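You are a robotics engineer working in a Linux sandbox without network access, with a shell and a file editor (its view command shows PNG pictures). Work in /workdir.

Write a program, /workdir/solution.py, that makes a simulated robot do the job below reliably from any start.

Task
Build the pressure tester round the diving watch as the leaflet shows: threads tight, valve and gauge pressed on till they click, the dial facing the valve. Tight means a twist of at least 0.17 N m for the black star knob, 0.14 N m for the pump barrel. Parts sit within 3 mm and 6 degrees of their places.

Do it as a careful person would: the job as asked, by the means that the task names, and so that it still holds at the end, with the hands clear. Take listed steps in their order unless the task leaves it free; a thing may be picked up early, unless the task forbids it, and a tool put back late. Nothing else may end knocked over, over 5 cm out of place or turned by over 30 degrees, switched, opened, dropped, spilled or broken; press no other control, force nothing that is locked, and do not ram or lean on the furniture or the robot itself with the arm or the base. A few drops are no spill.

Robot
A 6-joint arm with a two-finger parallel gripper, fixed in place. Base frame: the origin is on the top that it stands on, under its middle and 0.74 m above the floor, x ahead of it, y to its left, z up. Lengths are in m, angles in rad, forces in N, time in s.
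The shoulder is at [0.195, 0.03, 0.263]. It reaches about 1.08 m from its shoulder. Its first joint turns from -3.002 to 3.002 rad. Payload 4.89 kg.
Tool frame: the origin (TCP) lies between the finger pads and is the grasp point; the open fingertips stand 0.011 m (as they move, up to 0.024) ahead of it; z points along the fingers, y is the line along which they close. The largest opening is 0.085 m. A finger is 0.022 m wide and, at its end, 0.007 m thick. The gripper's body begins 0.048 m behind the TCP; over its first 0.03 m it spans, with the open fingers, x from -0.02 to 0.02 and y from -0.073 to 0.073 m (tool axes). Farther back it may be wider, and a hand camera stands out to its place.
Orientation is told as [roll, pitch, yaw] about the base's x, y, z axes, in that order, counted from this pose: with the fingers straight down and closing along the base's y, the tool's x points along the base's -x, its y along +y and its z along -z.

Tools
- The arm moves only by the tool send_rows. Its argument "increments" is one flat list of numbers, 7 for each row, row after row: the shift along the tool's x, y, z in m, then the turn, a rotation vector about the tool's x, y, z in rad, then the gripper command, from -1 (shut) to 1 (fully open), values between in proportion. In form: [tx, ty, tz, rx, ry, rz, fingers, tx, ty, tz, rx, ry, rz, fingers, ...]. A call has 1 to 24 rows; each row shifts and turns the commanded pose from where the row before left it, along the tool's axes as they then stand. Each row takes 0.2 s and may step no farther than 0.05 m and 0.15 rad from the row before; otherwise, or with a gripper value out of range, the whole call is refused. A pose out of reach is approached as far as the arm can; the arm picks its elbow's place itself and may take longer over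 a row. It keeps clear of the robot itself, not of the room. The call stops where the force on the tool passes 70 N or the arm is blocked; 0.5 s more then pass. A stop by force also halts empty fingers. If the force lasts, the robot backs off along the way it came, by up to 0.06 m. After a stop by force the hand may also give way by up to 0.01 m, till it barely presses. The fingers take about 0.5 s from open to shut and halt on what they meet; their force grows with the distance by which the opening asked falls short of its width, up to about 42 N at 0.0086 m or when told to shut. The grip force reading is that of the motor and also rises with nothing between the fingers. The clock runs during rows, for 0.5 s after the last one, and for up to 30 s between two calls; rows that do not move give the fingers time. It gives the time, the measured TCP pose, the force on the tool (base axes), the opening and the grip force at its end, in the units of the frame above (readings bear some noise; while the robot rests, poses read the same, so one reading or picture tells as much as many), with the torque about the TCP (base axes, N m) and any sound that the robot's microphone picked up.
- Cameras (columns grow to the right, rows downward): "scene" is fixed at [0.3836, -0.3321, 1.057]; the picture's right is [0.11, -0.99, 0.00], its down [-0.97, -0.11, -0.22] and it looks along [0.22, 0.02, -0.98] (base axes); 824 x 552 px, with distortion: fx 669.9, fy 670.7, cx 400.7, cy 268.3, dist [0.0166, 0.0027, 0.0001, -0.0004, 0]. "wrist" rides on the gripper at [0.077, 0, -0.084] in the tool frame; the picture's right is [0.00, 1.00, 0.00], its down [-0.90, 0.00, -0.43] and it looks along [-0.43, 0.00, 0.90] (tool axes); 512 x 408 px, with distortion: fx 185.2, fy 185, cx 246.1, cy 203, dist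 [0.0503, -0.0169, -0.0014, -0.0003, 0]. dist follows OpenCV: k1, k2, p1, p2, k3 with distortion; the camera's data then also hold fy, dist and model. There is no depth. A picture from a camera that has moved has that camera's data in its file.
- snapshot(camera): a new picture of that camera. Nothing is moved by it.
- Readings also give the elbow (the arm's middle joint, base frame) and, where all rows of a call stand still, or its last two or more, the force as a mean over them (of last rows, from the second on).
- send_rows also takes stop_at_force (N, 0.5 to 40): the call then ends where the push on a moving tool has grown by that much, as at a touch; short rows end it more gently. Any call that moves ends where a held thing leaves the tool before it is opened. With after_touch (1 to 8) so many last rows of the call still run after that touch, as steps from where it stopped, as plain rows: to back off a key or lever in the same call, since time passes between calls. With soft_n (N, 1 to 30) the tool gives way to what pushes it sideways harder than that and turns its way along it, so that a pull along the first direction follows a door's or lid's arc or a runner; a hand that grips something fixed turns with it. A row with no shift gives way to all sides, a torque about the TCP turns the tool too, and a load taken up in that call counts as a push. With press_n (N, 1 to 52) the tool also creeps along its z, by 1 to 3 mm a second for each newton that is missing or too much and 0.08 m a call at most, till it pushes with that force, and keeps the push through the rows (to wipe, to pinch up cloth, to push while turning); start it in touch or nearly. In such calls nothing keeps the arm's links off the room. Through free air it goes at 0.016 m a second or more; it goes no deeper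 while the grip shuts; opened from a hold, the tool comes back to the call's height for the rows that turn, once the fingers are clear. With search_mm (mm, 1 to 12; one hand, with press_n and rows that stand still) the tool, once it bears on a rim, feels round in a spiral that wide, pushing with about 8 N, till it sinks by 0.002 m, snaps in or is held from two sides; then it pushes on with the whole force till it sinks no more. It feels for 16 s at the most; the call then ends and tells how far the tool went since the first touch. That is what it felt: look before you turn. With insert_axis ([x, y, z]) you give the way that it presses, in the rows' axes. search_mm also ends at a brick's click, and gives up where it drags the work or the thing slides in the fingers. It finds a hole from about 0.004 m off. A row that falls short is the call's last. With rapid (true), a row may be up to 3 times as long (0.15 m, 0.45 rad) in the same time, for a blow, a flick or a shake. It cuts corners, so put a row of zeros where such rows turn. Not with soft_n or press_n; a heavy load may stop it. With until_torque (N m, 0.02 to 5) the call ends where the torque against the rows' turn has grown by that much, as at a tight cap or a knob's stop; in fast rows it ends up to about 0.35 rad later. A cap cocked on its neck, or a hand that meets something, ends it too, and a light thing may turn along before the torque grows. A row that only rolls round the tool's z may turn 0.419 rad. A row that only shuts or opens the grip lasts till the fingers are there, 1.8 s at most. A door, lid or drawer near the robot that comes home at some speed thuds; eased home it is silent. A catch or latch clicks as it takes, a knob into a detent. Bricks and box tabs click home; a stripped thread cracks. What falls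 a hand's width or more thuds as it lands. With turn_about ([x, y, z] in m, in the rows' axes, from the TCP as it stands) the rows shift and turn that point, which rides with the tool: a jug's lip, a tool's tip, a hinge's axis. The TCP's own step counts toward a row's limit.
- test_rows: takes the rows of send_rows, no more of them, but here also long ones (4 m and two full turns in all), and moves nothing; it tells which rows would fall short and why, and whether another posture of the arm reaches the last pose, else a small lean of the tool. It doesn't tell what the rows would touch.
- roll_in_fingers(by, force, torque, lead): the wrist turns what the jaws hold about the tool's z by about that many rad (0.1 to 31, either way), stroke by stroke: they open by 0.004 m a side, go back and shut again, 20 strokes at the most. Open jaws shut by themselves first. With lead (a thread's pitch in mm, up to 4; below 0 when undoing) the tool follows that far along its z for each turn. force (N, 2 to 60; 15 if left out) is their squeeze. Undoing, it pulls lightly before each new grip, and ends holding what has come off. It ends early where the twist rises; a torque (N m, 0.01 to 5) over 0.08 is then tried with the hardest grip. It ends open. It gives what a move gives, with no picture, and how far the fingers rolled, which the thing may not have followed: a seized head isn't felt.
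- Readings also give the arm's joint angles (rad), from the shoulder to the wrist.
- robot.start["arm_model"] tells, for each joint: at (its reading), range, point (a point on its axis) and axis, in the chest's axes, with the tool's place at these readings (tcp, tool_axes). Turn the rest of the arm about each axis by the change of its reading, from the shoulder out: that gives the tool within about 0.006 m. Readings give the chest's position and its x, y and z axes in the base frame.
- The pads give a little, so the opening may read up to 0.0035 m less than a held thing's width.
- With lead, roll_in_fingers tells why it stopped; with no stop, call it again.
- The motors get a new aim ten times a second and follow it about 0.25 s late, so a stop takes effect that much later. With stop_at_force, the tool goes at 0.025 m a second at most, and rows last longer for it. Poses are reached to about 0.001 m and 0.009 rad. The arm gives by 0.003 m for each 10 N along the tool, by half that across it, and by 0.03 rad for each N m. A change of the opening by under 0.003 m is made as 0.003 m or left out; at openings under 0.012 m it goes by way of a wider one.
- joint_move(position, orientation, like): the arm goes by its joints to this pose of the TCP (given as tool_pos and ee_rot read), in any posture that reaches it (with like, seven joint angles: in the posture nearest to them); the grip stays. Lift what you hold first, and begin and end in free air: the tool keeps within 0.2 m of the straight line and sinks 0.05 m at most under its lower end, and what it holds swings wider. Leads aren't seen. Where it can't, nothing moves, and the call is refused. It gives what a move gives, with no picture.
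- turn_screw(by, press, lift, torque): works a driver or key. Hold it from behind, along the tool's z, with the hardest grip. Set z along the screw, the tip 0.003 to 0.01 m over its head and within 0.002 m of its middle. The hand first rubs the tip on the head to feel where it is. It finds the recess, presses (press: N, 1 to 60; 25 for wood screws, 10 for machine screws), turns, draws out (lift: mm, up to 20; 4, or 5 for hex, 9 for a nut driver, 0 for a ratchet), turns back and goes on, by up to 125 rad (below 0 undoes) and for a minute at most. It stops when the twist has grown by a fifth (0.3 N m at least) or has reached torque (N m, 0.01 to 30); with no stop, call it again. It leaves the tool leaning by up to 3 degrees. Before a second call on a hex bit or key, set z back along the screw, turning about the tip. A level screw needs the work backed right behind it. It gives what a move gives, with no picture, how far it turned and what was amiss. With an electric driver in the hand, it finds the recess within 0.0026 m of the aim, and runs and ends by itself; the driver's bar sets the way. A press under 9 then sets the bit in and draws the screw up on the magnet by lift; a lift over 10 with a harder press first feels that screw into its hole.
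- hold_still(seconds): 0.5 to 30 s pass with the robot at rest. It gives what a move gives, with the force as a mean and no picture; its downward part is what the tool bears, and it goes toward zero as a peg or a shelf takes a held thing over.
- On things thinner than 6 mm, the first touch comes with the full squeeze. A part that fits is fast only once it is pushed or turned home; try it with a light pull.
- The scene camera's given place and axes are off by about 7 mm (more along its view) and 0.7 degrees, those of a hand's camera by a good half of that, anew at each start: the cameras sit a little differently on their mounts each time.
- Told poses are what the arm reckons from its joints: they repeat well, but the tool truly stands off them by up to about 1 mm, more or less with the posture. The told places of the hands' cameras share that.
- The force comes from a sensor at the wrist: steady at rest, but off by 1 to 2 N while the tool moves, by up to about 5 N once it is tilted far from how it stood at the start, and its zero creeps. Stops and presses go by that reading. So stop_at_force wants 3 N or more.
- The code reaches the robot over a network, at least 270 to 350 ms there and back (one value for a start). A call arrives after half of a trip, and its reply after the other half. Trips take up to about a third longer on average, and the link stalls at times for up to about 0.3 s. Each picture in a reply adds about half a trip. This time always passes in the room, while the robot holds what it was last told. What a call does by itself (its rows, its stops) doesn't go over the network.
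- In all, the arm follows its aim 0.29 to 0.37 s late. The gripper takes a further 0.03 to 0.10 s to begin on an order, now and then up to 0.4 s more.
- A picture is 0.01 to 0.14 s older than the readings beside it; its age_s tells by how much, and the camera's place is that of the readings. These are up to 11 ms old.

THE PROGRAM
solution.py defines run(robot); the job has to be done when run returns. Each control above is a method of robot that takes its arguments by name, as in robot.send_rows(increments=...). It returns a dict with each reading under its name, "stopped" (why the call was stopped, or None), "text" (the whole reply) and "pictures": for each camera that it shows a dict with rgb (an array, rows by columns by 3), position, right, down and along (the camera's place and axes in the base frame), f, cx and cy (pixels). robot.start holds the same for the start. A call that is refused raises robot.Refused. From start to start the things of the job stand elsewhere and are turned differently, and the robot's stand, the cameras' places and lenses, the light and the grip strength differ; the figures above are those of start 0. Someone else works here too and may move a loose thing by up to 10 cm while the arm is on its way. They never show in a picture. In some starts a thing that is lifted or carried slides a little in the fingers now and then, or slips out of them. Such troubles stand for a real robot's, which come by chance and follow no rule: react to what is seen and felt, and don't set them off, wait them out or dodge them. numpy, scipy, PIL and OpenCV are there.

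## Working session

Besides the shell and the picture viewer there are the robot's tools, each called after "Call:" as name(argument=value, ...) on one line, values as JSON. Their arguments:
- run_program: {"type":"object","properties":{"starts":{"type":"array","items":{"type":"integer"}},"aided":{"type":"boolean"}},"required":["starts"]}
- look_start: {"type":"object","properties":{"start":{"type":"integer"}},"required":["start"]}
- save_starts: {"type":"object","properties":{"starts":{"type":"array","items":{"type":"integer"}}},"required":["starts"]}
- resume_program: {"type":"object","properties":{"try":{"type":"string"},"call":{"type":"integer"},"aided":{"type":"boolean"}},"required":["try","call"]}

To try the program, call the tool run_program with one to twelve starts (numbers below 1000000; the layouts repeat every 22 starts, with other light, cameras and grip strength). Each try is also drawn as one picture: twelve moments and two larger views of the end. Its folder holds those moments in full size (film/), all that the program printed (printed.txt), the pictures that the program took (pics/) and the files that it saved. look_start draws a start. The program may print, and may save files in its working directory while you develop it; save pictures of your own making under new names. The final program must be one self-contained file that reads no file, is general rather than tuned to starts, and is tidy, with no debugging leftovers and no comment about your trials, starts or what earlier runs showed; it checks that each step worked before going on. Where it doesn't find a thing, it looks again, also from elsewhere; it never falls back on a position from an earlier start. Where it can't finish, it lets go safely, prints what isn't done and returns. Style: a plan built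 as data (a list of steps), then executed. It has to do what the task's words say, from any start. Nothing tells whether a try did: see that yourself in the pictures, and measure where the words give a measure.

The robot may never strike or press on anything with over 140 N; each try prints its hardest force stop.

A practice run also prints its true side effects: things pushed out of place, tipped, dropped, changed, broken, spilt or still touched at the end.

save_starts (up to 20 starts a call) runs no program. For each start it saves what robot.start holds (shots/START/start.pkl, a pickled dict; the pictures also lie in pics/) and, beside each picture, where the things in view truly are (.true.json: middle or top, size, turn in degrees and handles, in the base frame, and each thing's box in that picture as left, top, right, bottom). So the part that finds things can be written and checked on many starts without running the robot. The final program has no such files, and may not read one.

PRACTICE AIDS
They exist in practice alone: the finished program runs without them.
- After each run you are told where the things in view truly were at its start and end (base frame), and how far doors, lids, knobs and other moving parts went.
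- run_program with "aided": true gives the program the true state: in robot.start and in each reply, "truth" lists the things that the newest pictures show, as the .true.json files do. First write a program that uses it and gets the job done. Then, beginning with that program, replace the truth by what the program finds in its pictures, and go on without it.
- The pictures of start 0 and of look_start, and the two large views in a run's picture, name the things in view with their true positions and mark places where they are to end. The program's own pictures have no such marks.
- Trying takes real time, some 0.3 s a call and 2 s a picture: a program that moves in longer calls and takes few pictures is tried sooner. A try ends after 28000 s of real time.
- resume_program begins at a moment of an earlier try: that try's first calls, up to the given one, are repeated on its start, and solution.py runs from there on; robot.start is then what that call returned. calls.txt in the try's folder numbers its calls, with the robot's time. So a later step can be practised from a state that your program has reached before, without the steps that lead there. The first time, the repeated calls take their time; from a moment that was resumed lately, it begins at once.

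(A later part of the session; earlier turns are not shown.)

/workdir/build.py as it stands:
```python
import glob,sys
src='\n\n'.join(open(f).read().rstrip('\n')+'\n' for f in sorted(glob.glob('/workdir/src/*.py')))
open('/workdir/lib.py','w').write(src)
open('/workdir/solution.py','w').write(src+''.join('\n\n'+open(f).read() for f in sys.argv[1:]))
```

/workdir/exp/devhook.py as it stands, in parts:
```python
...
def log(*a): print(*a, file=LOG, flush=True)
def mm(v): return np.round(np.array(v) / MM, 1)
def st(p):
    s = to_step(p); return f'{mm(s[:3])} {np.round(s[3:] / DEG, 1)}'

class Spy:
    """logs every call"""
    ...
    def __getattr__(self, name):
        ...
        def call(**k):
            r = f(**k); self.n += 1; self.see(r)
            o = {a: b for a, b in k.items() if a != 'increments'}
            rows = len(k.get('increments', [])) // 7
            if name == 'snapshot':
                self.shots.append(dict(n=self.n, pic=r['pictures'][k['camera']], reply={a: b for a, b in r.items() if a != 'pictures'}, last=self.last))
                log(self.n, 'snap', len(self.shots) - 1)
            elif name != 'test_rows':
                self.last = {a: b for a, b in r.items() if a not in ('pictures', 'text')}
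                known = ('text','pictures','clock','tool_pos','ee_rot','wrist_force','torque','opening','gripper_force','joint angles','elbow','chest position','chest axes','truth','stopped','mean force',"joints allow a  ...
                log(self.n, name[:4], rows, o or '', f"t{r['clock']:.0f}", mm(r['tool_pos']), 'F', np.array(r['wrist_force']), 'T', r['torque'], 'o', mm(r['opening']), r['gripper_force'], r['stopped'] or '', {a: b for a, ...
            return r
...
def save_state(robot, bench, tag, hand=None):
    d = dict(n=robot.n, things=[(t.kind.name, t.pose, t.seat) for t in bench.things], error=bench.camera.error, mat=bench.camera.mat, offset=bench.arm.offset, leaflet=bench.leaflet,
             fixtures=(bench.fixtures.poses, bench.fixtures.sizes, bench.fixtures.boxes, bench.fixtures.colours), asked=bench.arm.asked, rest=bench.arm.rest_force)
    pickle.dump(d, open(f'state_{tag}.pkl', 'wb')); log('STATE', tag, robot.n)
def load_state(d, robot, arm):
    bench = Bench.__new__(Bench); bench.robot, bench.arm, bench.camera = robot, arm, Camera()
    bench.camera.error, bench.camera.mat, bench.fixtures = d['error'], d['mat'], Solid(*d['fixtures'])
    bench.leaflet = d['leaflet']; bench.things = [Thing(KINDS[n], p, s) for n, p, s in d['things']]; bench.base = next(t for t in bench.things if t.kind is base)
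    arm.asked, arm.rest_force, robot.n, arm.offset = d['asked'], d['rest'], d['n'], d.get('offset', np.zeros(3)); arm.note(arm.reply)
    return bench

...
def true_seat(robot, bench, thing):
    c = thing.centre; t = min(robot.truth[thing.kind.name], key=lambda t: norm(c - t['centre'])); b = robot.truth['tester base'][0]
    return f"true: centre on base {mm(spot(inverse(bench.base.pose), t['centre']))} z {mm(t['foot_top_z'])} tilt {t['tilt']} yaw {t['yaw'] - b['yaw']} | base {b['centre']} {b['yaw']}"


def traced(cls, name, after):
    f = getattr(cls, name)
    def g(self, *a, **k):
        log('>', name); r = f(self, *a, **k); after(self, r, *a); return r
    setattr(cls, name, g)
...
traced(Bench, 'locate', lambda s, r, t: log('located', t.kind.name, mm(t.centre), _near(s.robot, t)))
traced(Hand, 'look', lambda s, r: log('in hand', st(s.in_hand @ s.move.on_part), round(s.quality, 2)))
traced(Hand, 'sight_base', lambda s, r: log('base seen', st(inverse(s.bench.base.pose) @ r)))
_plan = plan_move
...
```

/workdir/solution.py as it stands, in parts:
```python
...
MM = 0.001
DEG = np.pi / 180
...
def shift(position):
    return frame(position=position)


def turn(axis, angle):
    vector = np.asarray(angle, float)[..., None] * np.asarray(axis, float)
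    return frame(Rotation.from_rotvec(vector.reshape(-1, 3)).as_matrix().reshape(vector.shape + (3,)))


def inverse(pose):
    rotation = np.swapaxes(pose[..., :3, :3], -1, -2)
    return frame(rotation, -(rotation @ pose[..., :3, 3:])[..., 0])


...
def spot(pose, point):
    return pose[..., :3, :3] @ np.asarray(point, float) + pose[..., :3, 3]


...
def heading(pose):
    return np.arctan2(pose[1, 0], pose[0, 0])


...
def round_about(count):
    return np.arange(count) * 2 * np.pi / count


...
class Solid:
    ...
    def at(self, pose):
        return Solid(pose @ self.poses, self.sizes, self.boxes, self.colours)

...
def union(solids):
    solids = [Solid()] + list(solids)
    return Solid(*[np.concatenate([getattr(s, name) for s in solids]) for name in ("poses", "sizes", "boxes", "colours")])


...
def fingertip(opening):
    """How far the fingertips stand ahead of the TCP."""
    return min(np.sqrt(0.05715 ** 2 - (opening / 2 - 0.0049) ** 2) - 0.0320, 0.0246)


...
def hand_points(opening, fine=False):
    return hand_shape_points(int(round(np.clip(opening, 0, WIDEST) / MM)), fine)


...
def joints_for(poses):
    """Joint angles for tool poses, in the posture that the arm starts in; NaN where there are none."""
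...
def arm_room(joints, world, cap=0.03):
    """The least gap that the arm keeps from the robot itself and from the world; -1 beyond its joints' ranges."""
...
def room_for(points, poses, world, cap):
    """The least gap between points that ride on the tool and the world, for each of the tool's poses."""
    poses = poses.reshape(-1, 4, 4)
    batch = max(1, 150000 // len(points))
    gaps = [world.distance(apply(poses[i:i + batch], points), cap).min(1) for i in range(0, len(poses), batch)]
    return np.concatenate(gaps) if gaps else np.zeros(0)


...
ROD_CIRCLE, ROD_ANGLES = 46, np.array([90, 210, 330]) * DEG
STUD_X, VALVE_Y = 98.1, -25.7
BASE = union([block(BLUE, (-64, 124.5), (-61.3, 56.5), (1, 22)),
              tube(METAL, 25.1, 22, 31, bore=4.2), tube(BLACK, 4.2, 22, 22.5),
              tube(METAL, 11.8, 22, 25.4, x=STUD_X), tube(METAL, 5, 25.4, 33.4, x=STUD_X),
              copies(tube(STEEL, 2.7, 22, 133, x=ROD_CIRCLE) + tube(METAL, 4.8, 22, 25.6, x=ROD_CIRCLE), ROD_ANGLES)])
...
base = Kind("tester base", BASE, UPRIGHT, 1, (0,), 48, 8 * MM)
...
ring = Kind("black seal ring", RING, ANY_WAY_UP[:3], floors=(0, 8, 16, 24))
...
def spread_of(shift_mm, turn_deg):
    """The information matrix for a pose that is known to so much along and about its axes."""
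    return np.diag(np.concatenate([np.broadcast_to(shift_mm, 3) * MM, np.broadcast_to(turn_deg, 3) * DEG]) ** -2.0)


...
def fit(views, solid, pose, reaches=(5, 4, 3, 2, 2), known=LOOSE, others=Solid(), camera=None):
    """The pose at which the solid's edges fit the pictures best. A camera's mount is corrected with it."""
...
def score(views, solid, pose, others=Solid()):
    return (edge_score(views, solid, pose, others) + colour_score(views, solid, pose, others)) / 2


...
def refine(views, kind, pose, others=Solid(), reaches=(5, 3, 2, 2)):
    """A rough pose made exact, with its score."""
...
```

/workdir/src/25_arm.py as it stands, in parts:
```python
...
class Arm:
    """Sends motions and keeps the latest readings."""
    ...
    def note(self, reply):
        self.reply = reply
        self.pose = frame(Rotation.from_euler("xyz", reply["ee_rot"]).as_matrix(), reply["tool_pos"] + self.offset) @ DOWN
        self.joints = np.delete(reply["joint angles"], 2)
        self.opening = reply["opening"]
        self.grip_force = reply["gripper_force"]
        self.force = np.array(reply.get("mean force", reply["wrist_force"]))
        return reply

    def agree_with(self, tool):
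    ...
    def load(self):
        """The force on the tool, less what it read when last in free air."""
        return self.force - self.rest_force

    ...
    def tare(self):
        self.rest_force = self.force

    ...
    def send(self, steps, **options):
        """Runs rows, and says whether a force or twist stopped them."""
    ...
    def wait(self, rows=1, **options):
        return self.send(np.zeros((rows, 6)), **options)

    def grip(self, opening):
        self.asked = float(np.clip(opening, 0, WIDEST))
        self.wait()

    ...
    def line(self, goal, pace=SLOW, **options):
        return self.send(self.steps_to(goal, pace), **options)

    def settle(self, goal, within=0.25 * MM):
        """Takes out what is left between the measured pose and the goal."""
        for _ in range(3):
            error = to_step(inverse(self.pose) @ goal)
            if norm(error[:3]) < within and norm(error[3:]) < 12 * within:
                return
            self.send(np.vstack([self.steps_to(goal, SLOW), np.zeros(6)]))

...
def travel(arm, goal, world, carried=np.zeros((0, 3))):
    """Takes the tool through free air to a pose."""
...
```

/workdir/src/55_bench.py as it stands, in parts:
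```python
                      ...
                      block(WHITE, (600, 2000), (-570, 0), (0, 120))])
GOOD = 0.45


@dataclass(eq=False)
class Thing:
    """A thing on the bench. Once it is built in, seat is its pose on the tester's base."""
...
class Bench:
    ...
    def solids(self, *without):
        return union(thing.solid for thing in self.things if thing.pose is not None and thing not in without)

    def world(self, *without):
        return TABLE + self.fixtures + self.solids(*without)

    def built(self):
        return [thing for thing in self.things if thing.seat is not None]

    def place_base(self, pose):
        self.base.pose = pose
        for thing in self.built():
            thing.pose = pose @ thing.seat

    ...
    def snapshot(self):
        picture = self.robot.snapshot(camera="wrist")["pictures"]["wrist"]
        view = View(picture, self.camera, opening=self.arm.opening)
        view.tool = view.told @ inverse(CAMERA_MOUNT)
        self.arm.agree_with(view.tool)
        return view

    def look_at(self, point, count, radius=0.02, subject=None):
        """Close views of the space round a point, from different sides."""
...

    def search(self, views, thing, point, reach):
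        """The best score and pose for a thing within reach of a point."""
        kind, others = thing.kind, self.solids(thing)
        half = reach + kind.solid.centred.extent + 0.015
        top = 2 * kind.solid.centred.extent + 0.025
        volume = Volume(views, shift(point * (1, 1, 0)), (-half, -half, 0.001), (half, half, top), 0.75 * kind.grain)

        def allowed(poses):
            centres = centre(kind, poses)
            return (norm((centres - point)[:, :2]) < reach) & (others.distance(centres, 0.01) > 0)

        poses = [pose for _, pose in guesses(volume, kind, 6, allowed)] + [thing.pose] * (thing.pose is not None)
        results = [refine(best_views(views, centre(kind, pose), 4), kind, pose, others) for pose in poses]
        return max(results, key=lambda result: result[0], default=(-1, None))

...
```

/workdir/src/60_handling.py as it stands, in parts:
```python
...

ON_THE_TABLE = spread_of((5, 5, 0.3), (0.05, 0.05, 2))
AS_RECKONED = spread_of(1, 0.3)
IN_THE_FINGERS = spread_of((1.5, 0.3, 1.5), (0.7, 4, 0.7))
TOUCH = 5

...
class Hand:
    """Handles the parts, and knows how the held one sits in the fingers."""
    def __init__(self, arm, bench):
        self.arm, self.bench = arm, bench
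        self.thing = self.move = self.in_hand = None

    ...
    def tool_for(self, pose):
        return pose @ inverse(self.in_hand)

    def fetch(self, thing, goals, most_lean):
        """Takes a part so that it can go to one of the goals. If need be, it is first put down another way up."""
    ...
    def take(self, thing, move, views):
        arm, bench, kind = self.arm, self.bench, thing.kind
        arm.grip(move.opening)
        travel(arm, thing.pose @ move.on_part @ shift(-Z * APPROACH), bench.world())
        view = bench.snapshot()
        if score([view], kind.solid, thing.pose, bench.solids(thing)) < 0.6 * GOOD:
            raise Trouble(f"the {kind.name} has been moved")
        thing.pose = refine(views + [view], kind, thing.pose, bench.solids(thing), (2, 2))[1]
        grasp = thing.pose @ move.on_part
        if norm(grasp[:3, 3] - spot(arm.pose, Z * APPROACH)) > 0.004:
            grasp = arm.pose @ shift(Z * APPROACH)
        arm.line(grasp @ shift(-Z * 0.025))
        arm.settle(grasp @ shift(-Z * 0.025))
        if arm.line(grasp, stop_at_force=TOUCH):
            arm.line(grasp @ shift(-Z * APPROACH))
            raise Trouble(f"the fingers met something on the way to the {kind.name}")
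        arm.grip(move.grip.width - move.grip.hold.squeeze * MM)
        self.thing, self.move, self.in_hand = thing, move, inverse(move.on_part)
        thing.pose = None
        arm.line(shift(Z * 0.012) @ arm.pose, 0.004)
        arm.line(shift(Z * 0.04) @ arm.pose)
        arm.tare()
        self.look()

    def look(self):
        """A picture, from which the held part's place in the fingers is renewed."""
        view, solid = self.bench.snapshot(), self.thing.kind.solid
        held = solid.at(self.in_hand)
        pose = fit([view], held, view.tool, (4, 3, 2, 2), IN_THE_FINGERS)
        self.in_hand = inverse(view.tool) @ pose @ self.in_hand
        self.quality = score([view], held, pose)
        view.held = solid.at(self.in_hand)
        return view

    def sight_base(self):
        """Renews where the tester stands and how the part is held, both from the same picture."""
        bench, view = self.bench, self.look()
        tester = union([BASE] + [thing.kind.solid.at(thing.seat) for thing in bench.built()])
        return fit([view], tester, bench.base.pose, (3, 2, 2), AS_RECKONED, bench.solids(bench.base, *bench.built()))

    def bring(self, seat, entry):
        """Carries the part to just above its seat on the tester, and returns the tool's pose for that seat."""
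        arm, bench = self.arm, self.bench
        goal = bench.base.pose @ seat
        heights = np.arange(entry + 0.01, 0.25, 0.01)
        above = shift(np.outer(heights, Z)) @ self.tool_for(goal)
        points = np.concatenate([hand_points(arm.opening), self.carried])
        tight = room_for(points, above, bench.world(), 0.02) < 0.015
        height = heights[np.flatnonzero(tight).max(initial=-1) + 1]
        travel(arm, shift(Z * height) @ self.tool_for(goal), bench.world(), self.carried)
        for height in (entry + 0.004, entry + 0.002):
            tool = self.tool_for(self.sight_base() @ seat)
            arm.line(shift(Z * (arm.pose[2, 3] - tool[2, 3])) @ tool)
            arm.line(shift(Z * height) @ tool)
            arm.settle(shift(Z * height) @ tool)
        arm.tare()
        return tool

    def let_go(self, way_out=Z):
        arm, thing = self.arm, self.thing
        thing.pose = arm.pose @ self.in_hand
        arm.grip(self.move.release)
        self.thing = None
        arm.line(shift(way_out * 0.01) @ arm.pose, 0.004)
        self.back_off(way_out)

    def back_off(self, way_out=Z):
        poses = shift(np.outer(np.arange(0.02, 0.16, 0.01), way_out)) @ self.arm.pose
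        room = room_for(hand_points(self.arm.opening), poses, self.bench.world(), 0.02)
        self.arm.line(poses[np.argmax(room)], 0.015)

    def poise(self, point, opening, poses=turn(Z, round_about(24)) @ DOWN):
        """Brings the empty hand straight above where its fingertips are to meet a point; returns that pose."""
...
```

```bash
cd /workdir
python3 - <<'EOF'
s=open('src/25_arm.py').read()
s=s.replace('''        self.force = np.array(reply.get("mean force", reply["wrist_force"]))
''','''        self.force = np.array(reply.get("mean force", reply["wrist_force"]))
        self.twist = -self.pose[:3, 2] @ reply["torque"]
''')
open('src/25_arm.py','w').write(s)
s=open('src/60_handling.py').read()
a=s.index('    def look(self):'); b=s.index('    def let_go(')
s=s[:a]+'''    def look(self):
        """A picture, from which the held part's place in the fingers is renewed."""
        view, solid = self.bench.snapshot(), self.thing.kind.solid
        held = solid.at(self.gripped)
        poses = [fit([view], held, view.tool, (2, 2), AS_GRIPPED), fit([view], held, view.tool, (6, 4, 3, 2, 2), SLID)]
        scores = [score([view], held, pose) for pose in poses]
        has_slid = scores[1] > scores[0] + 0.04
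        self.in_hand = inverse(view.tool) @ poses[int(has_slid)] @ self.gripped
        if has_slid:
            self.gripped = self.in_hand
        self.quality = scores
        view.held = solid.at(self.in_hand)
        return view

    def bring(self, host, seat, entry):
        """Carries the part to just above its seat on a host, and returns the tool's pose for that seat."""
        arm, bench = self.arm, self.bench
        heights = np.arange(entry + 0.01, 0.25, 0.01)
        above = shift(np.outer(heights, Z)) @ self.tool_for(host.pose @ seat)
        points = np.concatenate([hand_points(arm.opening), self.carried])
        tight = room_for(points, above, bench.world(), 0.02) < 0.015
        travel(arm, above[np.flatnonzero(tight).max(initial=-1) + 1], bench.world(), self.carried)
        for height in (entry + 0.004, entry + 0.002):
            goal = bench.sight(host, self.look()) @ seat
            tool = self.tool_for(goal)
            arm.line(shift(Z * (arm.pose[2, 3] - tool[2, 3])) @ tool)
            arm.line(shift(Z * height) @ tool)
        arm.settle(shift(Z * height) @ tool)
        arm.tare()
        return tool

'''+s[b:]
s=s.replace('''ON_THE_TABLE = spread_of((5, 5, 0.3), (0.05, 0.05, 2))
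AS_RECKONED = spread_of(1, 0.3)
IN_THE_FINGERS = spread_of((1.5, 0.3, 1.5), (0.7, 4, 0.7))
''','''AS_GRIPPED = spread_of(0.1, 0.15)
SLID = spread_of((3, 0.5, 3), (1, 6, 1))
''')
s=s.replace("        self.thing, self.move, self.in_hand = thing, move, inverse(move.on_part)\n","        self.thing, self.move = thing, move\n        self.gripped = self.in_hand = inverse(move.on_part)\n")
s=s.replace("self.thing = self.move = self.in_hand = None","self.thing = self.move = self.gripped = self.in_hand = None")
open('src/60_handling.py','w').write(s)
s=open('src/55_bench.py').read()
s=s.replace('GOOD = 0.45\n','''GOOD = 0.45
ON_THE_TABLE = spread_of((5, 5, 0.3), (0.05, 0.05, 2))
AS_RECKONED = spread_of(1, 0.3)
AS_SEATED = spread_of(0.2, 0.15)
''')
s=s.replace('''    def search(self,''','''    def sight(self, host, view):
        """Renews the tester's place from a picture, and returns the pose in which that shows one of its parts."""
        tester = union([BASE] + [thing.kind.solid.at(thing.seat) for thing in self.built()])
        pose = fit([view], tester, self.base.pose, (4, 3, 2, 2), AS_RECKONED, self.solids(self.base, *self.built()))
        self.place_base(shift(pose[:3, 3] * (1, 1, 0)) @ turn(Z, heading(pose)))
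        if host is self.base:
            return pose
        others = self.solids(host).at(pose @ inverse(self.base.pose))
        return fit([view], host.kind.solid, pose @ host.seat, (2, 2), AS_SEATED, others)

    def search(self,''')
open('src/55_bench.py','w').write(s)
s=open('exp/devhook.py').read()
s=s.replace("round(s.quality, 2)","np.round(s.quality, 2)")
s=s.replace("traced(Hand, 'sight_base', lambda s, r: log('base seen', st(inverse(s.bench.base.pose) @ r)))","traced(Bench, 'sight', lambda s, r, h, v: log('host seen', st(inverse(h.pose) @ r), mm(s.base.pose[:2, 3]), round(heading(s.base.pose) / DEG, 1)))")
s=s.replace("r['stopped'] or '', {a: b for a, b in r.items() if a not in known} or '')","(r['stopped'] or '')[:45], {a: b for a, b in r.items() if a not in known and not a.startswith('stopped')} or '')")
open('exp/devhook.py','w').write(s)
EOF
cat > exp/e3.py <<'EOF'
PITCH = 1 * MM
def sweep(arm, world, opening):
    angles = np.arange(-62, 63) * 0.1
    poses = arm.pose @ turn(Z, angles)
    free = (np.abs(arm.joints[5] + angles) < 2.95) & (arm_room(joints_for(poses), world) > 0.008)
    free[free] = room_for(hand_points(opening, True), poses[free], world, 0.01) > 0.003
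    free[62] = True
    return angles[np.flatnonzero(~free[:62]).max(initial=-1) + 1], angles[61 + np.append(np.flatnonzero(~free[62:]), 63)[0]]
def roll(arm, angle, pace=0.4, **options):
    count = int(abs(angle) / pace) + 1
    return arm.send(np.tile([0, 0, 0, 0, 0, angle / count], (count, 1)), **options)
def height_of(bench, thing, host, seat, guess):
    view = bench.snapshot()
    pose = bench.sight(host, view) @ seat
    best = max((refine_z(view, thing, pose, g, bench) for g in (guess, guess + 0.001)), key=lambda r: r[0])
    return pose, best[1], best[0]
def refine_z(view, thing, pose, guess, bench):
    results = []
    for a in np.arange(4) * 15 * DEG if thing.kind is knob else (0,):
        p = fit([view], thing.kind.solid, pose @ shift(Z * guess) @ turn(Z, a), (3, 2, 2), spread_of((0.03, 0.03, 2), (0.02, 0.02, 8)), bench.solids(thing))
        results.append((score([view], thing.kind.solid, p, bench.solids(thing)), (inverse(pose) @ p)[2, 3]))
    return max(results)
def square(arm, pose):
    local = inverse(pose) @ arm.pose
    return pose @ turn(Z, heading(local))
def screw(robot, hand, thing, host, seat, height, until):
    arm, bench, move = hand.arm, hand.bench, hand.move
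    width = move.grip.width
    for stroke in range(24):
        low, high = sweep(arm, bench.world(thing), width + 0.008)
        angle = min(high, (height - until) / PITCH * 2 * np.pi)
        arm.send(np.array([[0, 0, 0.0007, 0, 0, 0]]))
        hit = roll(arm, angle, until_torque=0.1)
        arm.grip(width + 0.008)
        pose, height, q = height_of(bench, thing, host, seat, height - angle / 2 / np.pi * PITCH)
        log('stroke', round(low, 1), round(high, 1), round(angle, 1), hit, 'height', mm(height), round(q, 2), true_seat(robot, bench, Thing(thing.kind, pose)))
        if hit or height < until + 0.0003: break
        low, high = sweep(arm, bench.world(thing), width + 0.008)
        roll(arm, low)
        goal = square(arm, pose @ shift(Z * height) @ move.on_part); arm.line(goal); arm.settle(goal)
        arm.grip(width - 0.003)
    return pose @ shift(Z * height)
def tighten(robot, hand, thing, on_part, width, torque):
    arm, bench = hand.arm, hand.bench
    for stroke in range(6):
        low, high = sweep(arm, bench.world(thing), width + 0.008)
        roll(arm, low)
        goal = square(arm, thing.pose @ on_part); arm.line(goal); arm.settle(goal)
        zero = arm.twist
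        arm.grip(width - 0.009)
        hit = roll(arm, min(high - low - 0.4, 3.5), 0.1, until_torque=0.08); log('twist', round(arm.twist - zero, 3), arm.joints[5])
        if hit:
            for i in range(20):
                if arm.twist - zero > torque: break
                roll(arm, 0.03); log('twist', round(arm.twist - zero, 3), arm.joints[5])
        done = arm.twist - zero > torque
        arm.grip(width + 0.008)
        if done: break
    bench.snapshot(); log(true_seat(robot, bench, thing))
def insert(hand, thing, host, seats, short, entry, lean):
    arm, bench = hand.arm, hand.bench
    hand.fetch(thing, host.pose @ shift(Z * short) @ seats, lean)
    seat = inverse(host.pose) @ hand.move.goal @ shift(-Z * short)
    tool = hand.bring(host, seat, entry)
    arm.line(shift(-Z * 0.002) @ tool, 0.001, stop_at_force=TOUCH); log('left', mm(arm.pose[:3, 3] - tool[:3, 3]), arm.load)
    return seat, tool
def run(robot):
    robot = Spy(robot); arm = Arm(robot); bench = load_state(pickle.load(open('/workdir/runs/014_start12/state_lid.pkl', 'rb')), robot, arm); hand = Hand(arm, bench)
    get = lambda kind: next(t for t in bench.things if t.kind is kind)
    spins = turn(Z, round_about(24))
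    try:
        knobs = [t for t in bench.things if t.kind is knob]
        for number, thing in enumerate(knobs):
            log('=====', 'knob', number)
            seat, tool = insert(hand, thing, bench.base, turn(Z, ROD_ANGLES[number]) @ shift(np.array((ROD_CIRCLE, 0, 122.2)) * MM) @ spins, 0.004, 0.012, 0.01)
            pose = screw(robot, hand, thing, bench.base, seat, arm.pose[2, 3] - tool[2, 3], 0.0003)
            hand.let_go(); thing.pose = pose; thing.seat = inverse(bench.base.pose) @ pose
        save_state(robot, bench, 'knobs')
        on_part = hand.move.on_part
        for thing in knobs[::-1] + knobs[::-1][:2]:
            log('===== tighten')
            pose = hand.poise(spot(thing.pose @ on_part, Z * fingertip(0.033)), 0.033)
            arm.line(pose); tighten(robot, hand, thing, on_part, 0.0249, 0.23); hand.back_off()
        top = get(lid); views = bench.look_at(top.centre, 3, 0.04, top)
        bench.sight(bench.base, views[-1])
        for thing in [top] + knobs:
            q, thing.pose = refine(views, thing.kind, thing.pose, bench.solids(thing)); thing.seat = inverse(bench.base.pose) @ thing.pose; log(thing.kind.name, q, st(thing.seat), true_seat(robot, bench, thing))
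        save_state(robot, bench, 'tight')
        for kind, seats in ((valve, shift((0, VALVE_Y * MM, 0.012)) @ spins), (gauge, shift((0, 0, 0.025))[None])):
            thing = get(kind); log('=====', kind.name)
            seat, tool = insert(hand, thing, top, seats, 0.001, 0.01, 0.01)
            for force in (10, 18, 26, 34, 42, 50):
                arm.wait(8, press_n=force); log('left', mm(arm.pose[:3, 3] - tool[:3, 3]), arm.load)
                if 'click' in arm.reply['text']: break
            hand.look(); hand.let_go()
            views = bench.look_at(thing.centre, 2, 0.03, thing); bench.sight(bench.base, views[-1])
            q, thing.pose = refine(views, kind, thing.pose, bench.solids(thing)); thing.seat = inverse(bench.base.pose) @ thing.pose; log(q, st(inverse(top.pose @ seat) @ thing.pose), true_seat(robot, bench, thing))
            save_state(robot, bench, kind.name.split()[-1])
        thing = get(barrel); log('===== barrel')
        seat, tool = insert(hand, thing, bench.base, shift(np.array((STUD_X, 0, 25.4)) * MM) @ spins, 0.004, 0.009, 0.01)
        pose = screw(robot, hand, thing, bench.base, seat, arm.pose[2, 3] - tool[2, 3], 0.0005)
        thing.pose = pose; thing.seat = inverse(bench.base.pose) @ pose
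        tighten(robot, hand, thing, hand.move.on_part, 0.0254, 0.2); hand.thing = None; hand.back_off()
        save_state(robot, bench, 'barrel')
        host, thing = thing, get(plunger); log('===== plunger')
        seat, tool = insert(hand, thing, host, shift(Z * 0.024) @ spins, 0.001, 0.068, 0.6)
        arm.wait(8, press_n=15); log('left', mm(arm.pose[:3, 3] - tool[:3, 3]), arm.load)
        hand.look(); hand.let_go(); bench.look_at(thing.centre, 2, 0.05, thing); log(true_seat(robot, bench, thing))
        save_state(robot, bench, 'plunger')
    except Exception:
        import traceback; log(traceback.format_exc())
    finally:
        pickle.dump(robot.shots, open('shots.pkl', 'wb'))
EOF
python3 build.py exp/devhook.py exp/e3.py; python3 -m pyflakes solution.py 2>/dev/null | head
```

```text
(no output)
```

Call:
resume_program(try="014_start12", call=287, aided=true)

```text
start 12: the program ran to its end; ended at 1882 s after 866 calls; force stops 0; side effects: none; picture: runs/016_start12/film.png
truly, at the start (base frame, m): tester base middle [0.247, -0.467, 0.067], turned -90.0 degrees; black seal ring middle [0.207, -0.185, 0.019], turned -86.0 degrees; watch stand middle [0.329, -0.253, 0.028], turned -29.0 degrees; diving watch middle [0.362, -0.348, 0.007], turned 5.0 degrees; clear cylinder middle [0.427, -0.179, 0.048], turned -142.0 degrees; orange lip seal middle [0.191, -0.294, 0.014], turned 134.0 degrees; chamber lid middle [0.199, -0.688, 0.025], turned -164.0 degrees; pump plunger middle [0.245, -0.799, 0.053], turned -176.0 degrees; black star knob middle [0.09, -0.503, 0.008], turned -132.0 degrees; black star knob middle [0.36, -0.563, 0.016], turned 2.0 degrees; black star knob middle [0.416, -0.396, 0.008], turned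 -107.0 degrees; pressure gauge middle [0.456, -0.809, 0.01], turned 132.0 degrees; red bleed valve middle [0.182, -0.803, 0.015], turned -34.0 degrees; pump barrel middle [0.091, -0.683, 0.017], turned 57.0 degrees; pressure tester leaflet middle [0.581, -0.48, 0.133], turned -90.0 degrees; seal board middle [0.305, -0.233, 0.01], turned -86.0 degrees
truly, at the end (base frame, m): tester base middle [0.246, -0.465, 0.067], turned -90.0 degrees; black seal ring middle [0.248, -0.436, 0.024], turned -76.0 degrees; clear cylinder middle [0.248, -0.436, 0.067], turned -45.0 degrees; chamber lid middle [0.259, -0.436, 0.13], turned -91.0 degrees; pump plunger middle [0.245, -0.799, 0.053], turned -176.0 degrees; black star knob middle [0.294, -0.436, 0.129], turned -131.0 degrees; black star knob middle [0.225, -0.396, 0.129], turned -131.0 degrees; black star knob middle [0.225, -0.475, 0.129], turned -29.0 degrees; pressure gauge middle [0.456, -0.809, 0.01], turned 132.0 degrees; red bleed valve middle [0.136, -0.733, 0.015], turned 12.0 degrees; pump barrel middle [0.091, -0.683, 0.017], turned 57.0 degrees; pump board middle [0.252, -0.736, 0.022], turned -90.0 degrees; mainspring barrel middle [0.208, -0.898, 0.029], turned -90.0 degrees; fourth wheel middle [0.288, -0.898, 0.029], turned -90.0 degrees; centre wheel middle [0.208, -0.992, 0.029], turned -90.0 degrees; wheel board middle [0.305, -0.944, 0.011], turned -90.0 degrees
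```

```bash
cd /workdir; ./lg 016 200 | grep -v '^host seen' | head -150
```

```text
===== knob 0
located black star knob [  89.7 -503.1    7.9] err [-0.3 -0.1 -0.1] tilt 1.0 true 0
plan 0.0 lean 0 hold 0 at [ 0.   0.  27.8] cost 0.00 open 40.5 40.5 tilts [1, 0]
302 send 4 {'stop_at_force': 5} t583 [  89.6 -504.6   28. ] F [-0.1  0.1 -0.1] T [-0.06, 0.01, 0.02] o 40.9 0.1  
in hand [-0. -0. -0.] [ 0. -0. -0.] [0.58 0.57]
in hand [-0. -0. -0.] [ 0. -0. -0.] [0.67 0.67]
in hand [-0. -0. -0.] [ 0. -0. -0.] [0.59 0.59]
317 send 16 {'stop_at_force': 5} t607 [ 294.2 -436.8  154.9] F [ 0.  -0.4  0. ] T [0.02, 0.01, -0.02] o 24.9 39.2 stopped in row 10: the force on the tool chan 
left [0.1 0.1 5.1] [0.  0.2 0.6]
319 send 4 {'until_torque': 0.1} t610 [ 294.4 -436.5  154.7] F [-0.4 -0.1 -0.2] T [-0.02, -0.22, 0.02] o 24.9 39.3  
stroke -1.2 1.2 1.2 False height 5.2 0.59 true: centre on base [ -0.5  46.5 135. ] z [127. 143.] tilt 0 yaw 231.0 | base [0.247, -0.467, 0.067] -89.0
329 send 7 {'until_torque': 0.1} t625 [ 294.4 -435.8  153.9] F [-0.7  2.7  0.3] T [0.04, 0.03, -0.02] o 24.1 18.5  
stroke 0.0 2.4 2.4 False height 4.8 0.56 true: centre on base [ -0.2  46.4 134. ] z [126. 142.] tilt 0 yaw 94.0 | base [0.247, -0.467, 0.067] -89.0
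339 send 6 {'until_torque': 0.1} t640 [ 294.5 -436.3  154.2] F [-0.2  4.   2.8] T [-0.02, -0.02, 0.03] o 24.9 18.4  
stroke -0.1 2.3 2.3 False height 4.6 0.57 true: centre on base [ -0.3  46.4 134. ] z [126. 142.] tilt 0 yaw -37.0 | base [0.247, -0.467, 0.067] -89.0
349 send 7 {'until_torque': 0.1} t655 [ 294.4 -436.   153.9] F [ 0.  -0.1  2.5] T [0.02, 0.0, 0.03] o 24.1 19.2  
stroke 0.0 2.4 2.4 False height 4.1 0.57 true: centre on base [ -0.7  46.6 134. ] z [126. 142.] tilt 0 yaw 185.0 | base [0.247, -0.467, 0.067] -89.0
359 send 7 {'until_torque': 0.1} t670 [ 294.2 -436.   152.4] F [3.2 2.8 0. ] T [0.09, -0.03, 0.03] o 24.9 18.5  
stroke 0.0 2.4 2.4 False height 3.8 0.57 true: centre on base [ -0.4  46.2 133. ] z [125. 141.] tilt 0 yaw 47.0 | base [0.247, -0.467, 0.067] -89.0
369 send 7 {'until_torque': 0.1} t685 [ 294.6 -436.4  152.8] F [ 2.9 -0.4  2.1] T [0.08, -0.04, 0.02] o 24.4 18.3  
stroke 0.0 2.4 2.4 False height 3.5 0.55 true: centre on base [ -0.4  46.1 133. ] z [125. 141.] tilt 0 yaw -90.0 | base [0.247, -0.467, 0.067] -89.0
379 send 6 {'until_torque': 0.1} t699 [ 294.6 -436.3  152.6] F [-0.3 -0.2  2.6] T [0.09, 0.0, 0.03] o 24.9 18.7  
stroke -0.1 2.3 2.3 False height 3.0 0.56 true: centre on base [ -0.2  46.4 132. ] z [124. 140.] tilt 0 yaw 138.0 | base [0.247, -0.467, 0.067] -89.0
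389 send 7 {'until_torque': 0.1} t714 [ 294.5 -436.3  152.2] F [0.  0.1 2.2] T [0.02, 0.01, 0.02] o 24.4 18.0  
stroke 0.0 2.4 2.4 False height 2.7 0.56 true: centre on base [ -0.4  46.2 132. ] z [124. 140.] tilt 0 yaw 2.0 | base [0.247, -0.467, 0.067] -89.0
399 send 6 {'until_torque': 0.1} t729 [ 294.7 -436.7  152.2] F [ 3.3 -0.2  1.6] T [0.0, 0.0, 0.02] o 24.9 18.6  
stroke -0.1 2.3 2.3 False height 2.3 0.6 true: centre on base [ -0.4  46.2 132. ] z [124. 140.] tilt 0 yaw 230.0 | base [0.247, -0.467, 0.067] -89.0
409 send 7 {'until_torque': 0.1} t744 [ 294.6 -436.1  151.7] F [-0.7 -0.7 -0.4] T [0.1, -0.19, -0.01] o 24.4 18.6  
stroke 0.0 2.4 2.4 False height 1.9 0.56 true: centre on base [ -0.5  46.3 131. ] z [123. 139.] tilt 0 yaw 93.0 | base [0.247, -0.467, 0.067] -89.0
419 send 7 {'until_torque': 0.1} t759 [ 294.8 -436.7  150.7] F [-0.5 -3.8  2.3] T [-0.08, 0.0, 0.01] o 24.4 18.1  
stroke 0.0 2.4 2.4 False height 1.4 0.54 true: centre on base [ -0.4  46.3 131. ] z [123. 139.] tilt 0 yaw -45.0 | base [0.247, -0.467, 0.067] -89.0
429 send 7 {'until_torque': 0.1} t774 [ 294.7 -436.7  150.3] F [-0.6 -0.8 -0.1] T [0.03, -0.04, 0.02] o 24.9 18.6  
stroke 0.0 2.4 2.4 False height 1.1 0.61 true: centre on base [ -0.2  46.2 131. ] z [123. 139.] tilt 0 yaw 178.0 | base [0.247, -0.467, 0.067] -89.0
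439 send 6 {'until_torque': 0.1} t789 [ 294.7 -436.2  150.5] F [-0.2 -0.7  2.8] T [0.15, -0.02, 0.02] o 24.4 18.4  
stroke 0.0 2.3 2.3 False height 0.8 0.6 true: centre on base [ -0.2  46.1 130. ] z [122. 138.] tilt 0 yaw 46.0 | base [0.247, -0.467, 0.067] -89.0
449 send 6 {'until_torque': 0.1} t803 [ 295.  -436.6  149.6] F [-0.6 -0.7  0.1] T [0.01, -0.04, 0.03] o 24.4 18.1  
stroke -0.1 2.3 2.3 False height 0.4 0.54 true: centre on base [ -0.4  46.1 130. ] z [122. 138.] tilt 0 yaw -85.0 | base [0.247, -0.467, 0.067] -89.0
===== knob 1
located black star knob [ 359.8 -562.4   15.9] err [-0.2  0.6 -0.1] tilt 0.4 true 0
plan 0.0 lean 0 hold 0 at [ 0.   0.  27.8] cost 0.00 open 40.5 40.5 tilts [0, 0]
472 send 4 {'stop_at_force': 5} t848 [ 360.2 -562.8   35.6] F [-0.3 -0.7 -0.2] T [0.06, -0.06, 0.01] o 40.9 0.0  
in hand [-0. -0. -0.] [ 0. -0. -0.] [0.72 0.72]
in hand [-0. -0. -0.] [ 0. -0. -0.] [0.68 0.67]
in hand [-0. -0. -0.] [ 0. -0.  0.] [0.61 0.6 ]
487 send 17 {'stop_at_force': 5} t872 [ 225.2 -397.   154.8] F [-4.1 -0.8 -0.3] T [0.2, -0.01, 0.01] o 24.9 39.4 stopped in row 11: the force on the tool chan 
left [-0.5  0.5  5. ] [-4.3 -0.3  0.4]
489 send 2 {'until_torque': 0.1} t875 [ 225.2 -397.   154.7] F [-4.2  0.2  0.4] T [0.08, -0.03, 0.02] o 24.9 39.5  
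stroke -5.3 0.5 0.5 False height 4.4 0.67 true: centre on base [-39.5 -23.6 135. ] z [127. 143.] tilt 0 yaw -14.0 | base [0.247, -0.467, 0.067] -89.0
499 send 15 {'until_torque': 0.1} t894 [ 225.  -397.9  153.3] F [ 2.6 -1.3 -1.1] T [0.01, -0.03, -0.01] o 24.9 19.1  
stroke 0.0 5.8 5.8 False height 3.6 0.61 true: centre on base [-39.6 -23.6 134. ] z [126. 142.] tilt 0 yaw 14.0 | base [0.247, -0.467, 0.067] -89.0
509 send 15 {'until_torque': 0.1} t912 [ 225.  -396.6  152. ] F [-2.5 -1.6 -0.9] T [0.09, 0.07, 0.01] o 24.9 18.4  
stroke 0.0 5.8 5.8 False height 2.6 0.66 true: centre on base [-39.5 -23.8 133. ] z [125. 141.] tilt 0 yaw 41.0 | base [0.247, -0.467, 0.067] -89.0
519 send 15 {'until_torque': 0.1} t930 [ 225.2 -397.   151.6] F [-3.4 -1.  -0.3] T [-0.01, 0.15, 0.0] o 24.4 17.9  
stroke 0.0 5.8 5.8 False height 2.0 0.65 true: centre on base [-39.4 -23.9 132. ] z [124. 140.] tilt 0 yaw 68.0 | base [0.247, -0.467, 0.067] -89.0
529 send 15 {'until_torque': 0.1} t948 [ 225.  -396.4  151.7] F [ 0.4 -0.8 -0.2] T [0.1, 0.02, 0.02] o 24.4 18.0  
stroke 0.0 5.8 5.8 False height 1.0 0.62 true: centre on base [-39.6 -23.8 131. ] z [123. 139.] tilt 0 yaw 94.0 | base [0.247, -0.467, 0.067] -89.0
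539 send 11 {'until_torque': 0.1} t966 [ 224.7 -397.3  149.8] F [-1.3 -0.6 -0.6] T [0.1, -0.07, 0.02] o 24.1 19.1  
stroke 0.0 5.8 4.3 False height 0.8 0.57 true: centre on base [-38.9 -24.3 130. ] z [122. 138.] tilt 0 yaw 209.0 | base [0.247, -0.467, 0.067] -89.0
549 send 9 {'until_torque': 0.1} t983 [ 224.8 -397.5  150.5] F [-0.5 -4.9 -1.1] T [-0.03, -0.01, 0.02] o 24.1 17.9  
stroke 0.0 5.8 3.3 False height -0.2 0.57 true: centre on base [-39.5 -23.8 130. ] z [122. 138.] tilt 0 yaw 24.0 | base [0.247, -0.467, 0.067] -89.0
===== knob 2
located black star knob [ 416.4 -395.5    7.9] err [ 0.4  0.5 -0.1] tilt 1.0 true 0
plan 0.0 lean 0 hold 0 at [ 0.   0.  27.8] cost 0.00 open 40.5 40.5 tilts [1, 0]
572 send 4 {'stop_at_force': 5} t1025 [ 415.9 -396.1   27.3] F [ 0.  -1.4 -0.3] T [0.18, 0.02, 0.0] o 41.2 0.1  
in hand [-0. -0. -0.] [ 0. -0.  0.] [0.69 0.67]
in hand [-0. -0. -0.] [ 0. -0.  0.] [0.66 0.66]
in hand [-0. -0. -0.] [ 0. -0.  0.] [0.58 0.57]
587 send 17 {'stop_at_force': 5} t1050 [ 226.  -476.8  154.3] F [ 0.2 -3.4 -1. ] T [0.09, 0.02, 0.0] o 24.9 34.2 stopped in row 12: the force on the tool chan 
left [-0.  -0.7  4.5] [ 0.  -3.   0.1]
589 send 6 {'until_torque': 0.1} t1053 [ 226.1 -476.6  154. ] F [ 0.1 -4.6 -1.5] T [-0.12, 0.04, 0.02] o 24.9 34.5  
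stroke -3.5 2.3 2.3 False height 3.7 0.51 true: centre on base [ 39.9 -23.4 134. ] z [126. 142.] tilt 0 yaw -72.0 | base [0.247, -0.467, 0.067] -89.0
599 send 1 {'until_torque': 0.1} t1066 [ 226.2 -476.8  154.4] F [0.1 0.1 2.3] T [0.04, 0.02, 0.01] o 24.1 18.8  
stroke 0.0 0.3 0.3 False height 3.8 0.43 true: centre on base [ 40.  -23.3 134. ] z [126. 142.] tilt 0 yaw -89.0 | base [0.247, -0.467, 0.067] -89.0
609 send 1 {'until_torque': 0.1} t1078 [ 225.8 -476.   154.3] F [ 0.5 -0.5  1.5] T [0.14, 0.0, 0.01] o 24.9 18.8  
stroke 0.0 0.3 0.3 False height 3.7 0.44 true: centre on base [ 40.1 -23.2 134. ] z [126. 142.] tilt 0 yaw 254.0 | base [0.247, -0.467, 0.067] -89.0
619 send 1 {'until_torque': 0.1} t1090 [ 226.1 -476.9  154.4] F [-0.4 -0.5  2.1] T [0.15, -0.01, 0.02] o 24.1 18.0  
stroke -3.3 0.2 0.2 False height 3.6 0.48 true: centre on base [ 40.2 -23.4 134. ] z [126. 142.] tilt 0 yaw 242.0 | base [0.247, -0.467, 0.067] -89.0
629 send 4 {'until_torque': 0.1} t1106 [ 226.4 -476.6  154.8] F [ 2.9 -3.9  0.8] T [-0.03, -0.11, 0.01] o 24.4 18.3  
stroke 0.0 1.5 1.5 False height 4.2 0.53 true: centre on base [ 40.4 -23.6 134. ] z [126. 142.] tilt 0 yaw 157.0 | base [0.247, -0.467, 0.067] -89.0
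639 send 5 {'until_torque': 0.1} t1120 [ 226.3 -476.7  153.4] F [ 3.3 -2.6 -0.7] T [0.19, -0.03, 0.02] o 24.1 19.4  
stroke 0.0 1.6 1.6 False height 4.1 0.48 true: centre on base [ 40.6 -23.6 134. ] z [126. 142.] tilt 0 yaw 65.0 | base [0.247, -0.467, 0.067] -89.0
649 send 15 {'until_torque': 0.1} t1138 [ 225.6 -476.5  153. ] F [-0.1 -0.8  0. ] T [-0.01, 0.0, 0.01] o 24.1 18.9  
stroke 0.0 5.8 5.8 False height 2.3 0.47 true: centre on base [ 40.1 -23.4 133. ] z [125. 141.] tilt 0 yaw 94.0 | base [0.247, -0.467, 0.067] -90.0
659 send 1 {'until_torque': 0.1} t1150 [ 225.7 -476.5  153.1] F [-0.5 -0.5  2.3] T [0.13, -0.1, 0.01] o 24.9 19.3  
stroke 0.0 0.3 0.3 False height 2.2 0.43 true: centre on base [ 38.9 -23.3 133. ] z [125. 141.] tilt 0 yaw 77.0 | base [0.247, -0.466, 0.067] -90.0
669 send 1 {'until_torque': 0.1} t1163 [ 225.8 -476.7  153.1] F [-0.9  0.   2.2] T [0.09, -0.15, 0.03] o 24.4 18.5  
stroke 0.0 0.3 0.3 False height 2.3 0.49 true: centre on base [ 39.  -23.1 133. ] z [125. 141.] tilt 0 yaw 60.0 | base [0.247, -0.466, 0.067] -90.0
679 send 1 {'until_torque': 0.1} t1175 [ 225.8 -476.6  152.1] F [-0.4 -1.2 -0.3] T [0.11, -0.05, 0.01] o 24.4 18.3  
stroke 0.0 0.3 0.3 False height 2.2 0.45 true: centre on base [ 38.8 -23.3 133. ] z [125. 141.] tilt 0 yaw 43.0 | base [0.247, -0.466, 0.067] -90.0
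689 send 1 {'until_torque': 0.1} t1187 [ 225.7 -476.   153.2] F [-3.5 -0.8  2.6] T [0.08, -0.05, 0.0] o 24.9 18.5  
stroke 0.0 0.3 0.3 False height 2.2 0.42 true: centre on base [ 39.2 -23.3 133. ] z [125. 141.] tilt 0 yaw 26.0 | base [0.247, -0.466, 0.067] -90.0
699 send 1 {'until_torque': 0.1} t1200 [ 225.4 -476.1  153. ] F [-0.3 -0.4  1.9] T [0.17, -0.04, 0.0] o 24.9 18.6  
stroke -0.1 0.2 0.2 False height 2.2 0.45 true: centre on base [ 39.  -23.1 133. ] z [125. 141.] tilt 0 yaw 15.0 | base [0.247, -0.466, 0.067] -90.0
709 send 1 {'until_torque': 0.1} t1212 [ 225.6 -476.4  152.1] F [-3.2  0.   2.9] T [0.12, 0.01, 0.01] o 24.1 17.9  
stroke -0.1 0.2 0.2 False height 2.1 0.47 true: centre on base [ 39.2 -23.3 133. ] z [125. 141.] tilt 0 yaw 3.0 | base [0.247, -0.466, 0.067] -90.0
719 send 1 {'until_torque': 0.1} t1225 [ 225.7 -476.3  152.8] F [-0.1 -0.4  2. ] T [0.13, -0.01, 0.02] o 24.9 18.8  
stroke 0.0 0.3 0.3 False height 2.0 0.47 true: centre on base [ 39.1 -23.  133. ] z [125. 141.] tilt 0 yaw -13.0 | base [0.247, -0.466, 0.067] -90.0
729 send 2 {'until_torque': 0.1} t1238 [ 225.4 -476.3  152.1] F [-0.3 -0.3  2.4] T [0.14, -0.02, 0.02] o 24.4 17.9  
stroke 0.0 0.4 0.4 False height 1.9 0.41 true: centre on base [ 39.  -22.9 133. ] z [125. 141.] tilt 0 yaw -36.0 | base [0.246, -0.466, 0.067] -90.0
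739 send 1 {'until_torque': 0.1} t1250 [ 225.6 -476.5  153.3] F [-0.5 -0.7  2.2] T [0.18, -0.05, 0.02] o 24.4 18.1  
stroke -0.1 0.3 0.3 False height 1.7 0.45 true: centre on base [ 39.1 -23.8 133. ] z [125. 141.] tilt 0 yaw -54.0 | base [0.246, -0.466, 0.067] -90.0
749 send 2 {'until_torque': 0.1} t1262 [ 225.5 -476.4  153.2] F [-0.3 -1.2  2.3] T [0.18, 0.0, 0.03] o 24.9 18.6  
stroke 0.0 0.4 0.4 False height 1.7 0.48 true: centre on base [ 39.1 -23.9 132. ] z [124. 140.] tilt 0 yaw -77.0 | base [0.246, -0.466, 0.067] -90.0
759 send 1 {'until_torque': 0.1} t1274 [ 225.7 -477.4  153.1] F [-1.1 -0.3  2.4] T [0.14, -0.06, 0.01] o 24.4 18.2  
stroke -5.5 0.3 0.3 False height 1.8 0.42 true: centre on base [ 39.2 -23.7 132. ] z [124. 140.] tilt 0 yaw 267.0 | base [0.246, -0.466, 0.067] -90.0
769 send 4 {'until_torque': 0.1} t1290 [ 225.7 -476.5  151.4] F [-0.3 -2.4 -0.5] T [0.22, -0.03, 0.02] o 24.4 18.4  
stroke 0.0 1.5 1.5 False height 2.3 0.47 true: centre on base [ 39.9 -24.2 132. ] z [124. 140.] tilt 0 yaw 182.0 | base [0.246, -0.466, 0.067] -90.0
779 send 4 {'until_torque': 0.1} t1303 [ 226.4 -476.3  151.9] F [ 2.5 -4.7  1.4] T [0.24, -0.11, 0.02] o 24.1 18.8  
stroke 0.0 1.5 1.5 False height 2.1 0.49 true: centre on base [ 39.5 -24.2 132. ] z [124. 140.] tilt 0 yaw 96.0 | base [0.246, -0.466, 0.067] -90.0
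789 send 15 {'until_torque': 0.1} t1320 [ 225.5 -476.7  150. ] F [ 2.8 -1.6 -0.3] T [0.16, -0.07, 0.01] o 24.1 18.2  
stroke 0.0 5.8 5.8 False height 0.4 0.46 true: centre on base [ 39.4 -23.8 131. ] z [123. 139.] tilt 0 yaw 123.0 | base [0.246, -0.466, 0.067] -90.0
STATE knobs 794
===== tighten
809 send 20 {'until_torque': 0.08} t1355 [ 225.3 -476.2  150.2] F [-0.9 -1.2 -0.3] T [0.19, -0.14, 0.02] o 24.9 30.9  
twist 0.01 1.347
817 send 20 {'until_torque': 0.08} t1370 [ 224.6 -476.3  151. ] F [-3.7 -1.6 -0.6] T [0.22, 0.11, 0.02] o 24.4 30.1  
twist 0.022 1.335
822 send 20 {'until_torque': 0.08} t1381 [ 224.8 -476.3  150.9] F [-4.  -0.6 -0.1] T [0.14, -0.04, 0.02] o 24.4 31.7  
twist 0.011 1.339
830 send 20 {'until_torque': 0.08} t1397 [ 224.5 -476.4  150.7] F [-3.6 -0.4  0.5] T [0.13, 0.18, 0.01] o 24.9 32.4  
twist 0.021 1.34
838 send 20 {'until_torque': 0.08} t1414 [ 225.4 -476.2  150.3] F [-3.8 -1.6 -0.5] T [0.1, 0.11, 0.03] o 24.1 29.9  
twist 0.051 1.339
846 send 19 {'until_torque': 0.08} t1428 [ 224.8 -476.5  150.3] F [-5.9 -4.  -0.2] T [0.19, 0.2, 0.01] o 24.9 31.2  
twist 0.022 1.339
true: centre on base [ 39.4 -23.8 129. ] z [121. 137.] tilt 0 yaw 199.0 | base [0.246, -0.466, 0.067] -90.0
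===== tighten
863 send 24 {'until_torque': 0.08} t1463 [ 225.3 -395.9  149. ] F [0.1 2.2 0. ] T [0.29, 0.01, 0.01] o 24.9 31.4  
864 send 12 {'until_torque': 0.08} t1467 [ 225.8 -395.9  148.8] F [-0.7  3.  -0.2] T [0.02, -0.09, 0.01] o 24.9 31.2  
twist 0.02 0.63
872 send 24 {'until_torque': 0.08} t1484 [ 225.2 -395.5  149.5] F [ 0.   1.9 -0.5] T [0.29, 0.06, 0.02] o 24.1 30.8  
873 send 12 {'until_torque': 0.08} t1488 [ 225.7 -395.5  149.4] F [-0.8 -0.3 -0.3] T [0.16, -0.02, -0.07] o 24.1 29.7 stopped in row 11: the torque grew by the amo 
twist -0.06 0.393
twist 0.08 0.419
twist 0.09 0.447
twist 0.1 0.476
twist 0.09 0.506
twist 0.12 0.534
twist 0.109 0.565
twist 0.14 0.593
twist 0.13 0.63
twist 0.12 0.653
twist 0.14 0.688
twist 0.169 0.714
twist 0.15 0.745
twist 0.15 0.773
twist 0.14 0.805
twist 0.18 0.836
twist 0.208 0.866
twist 0.209 0.895
```

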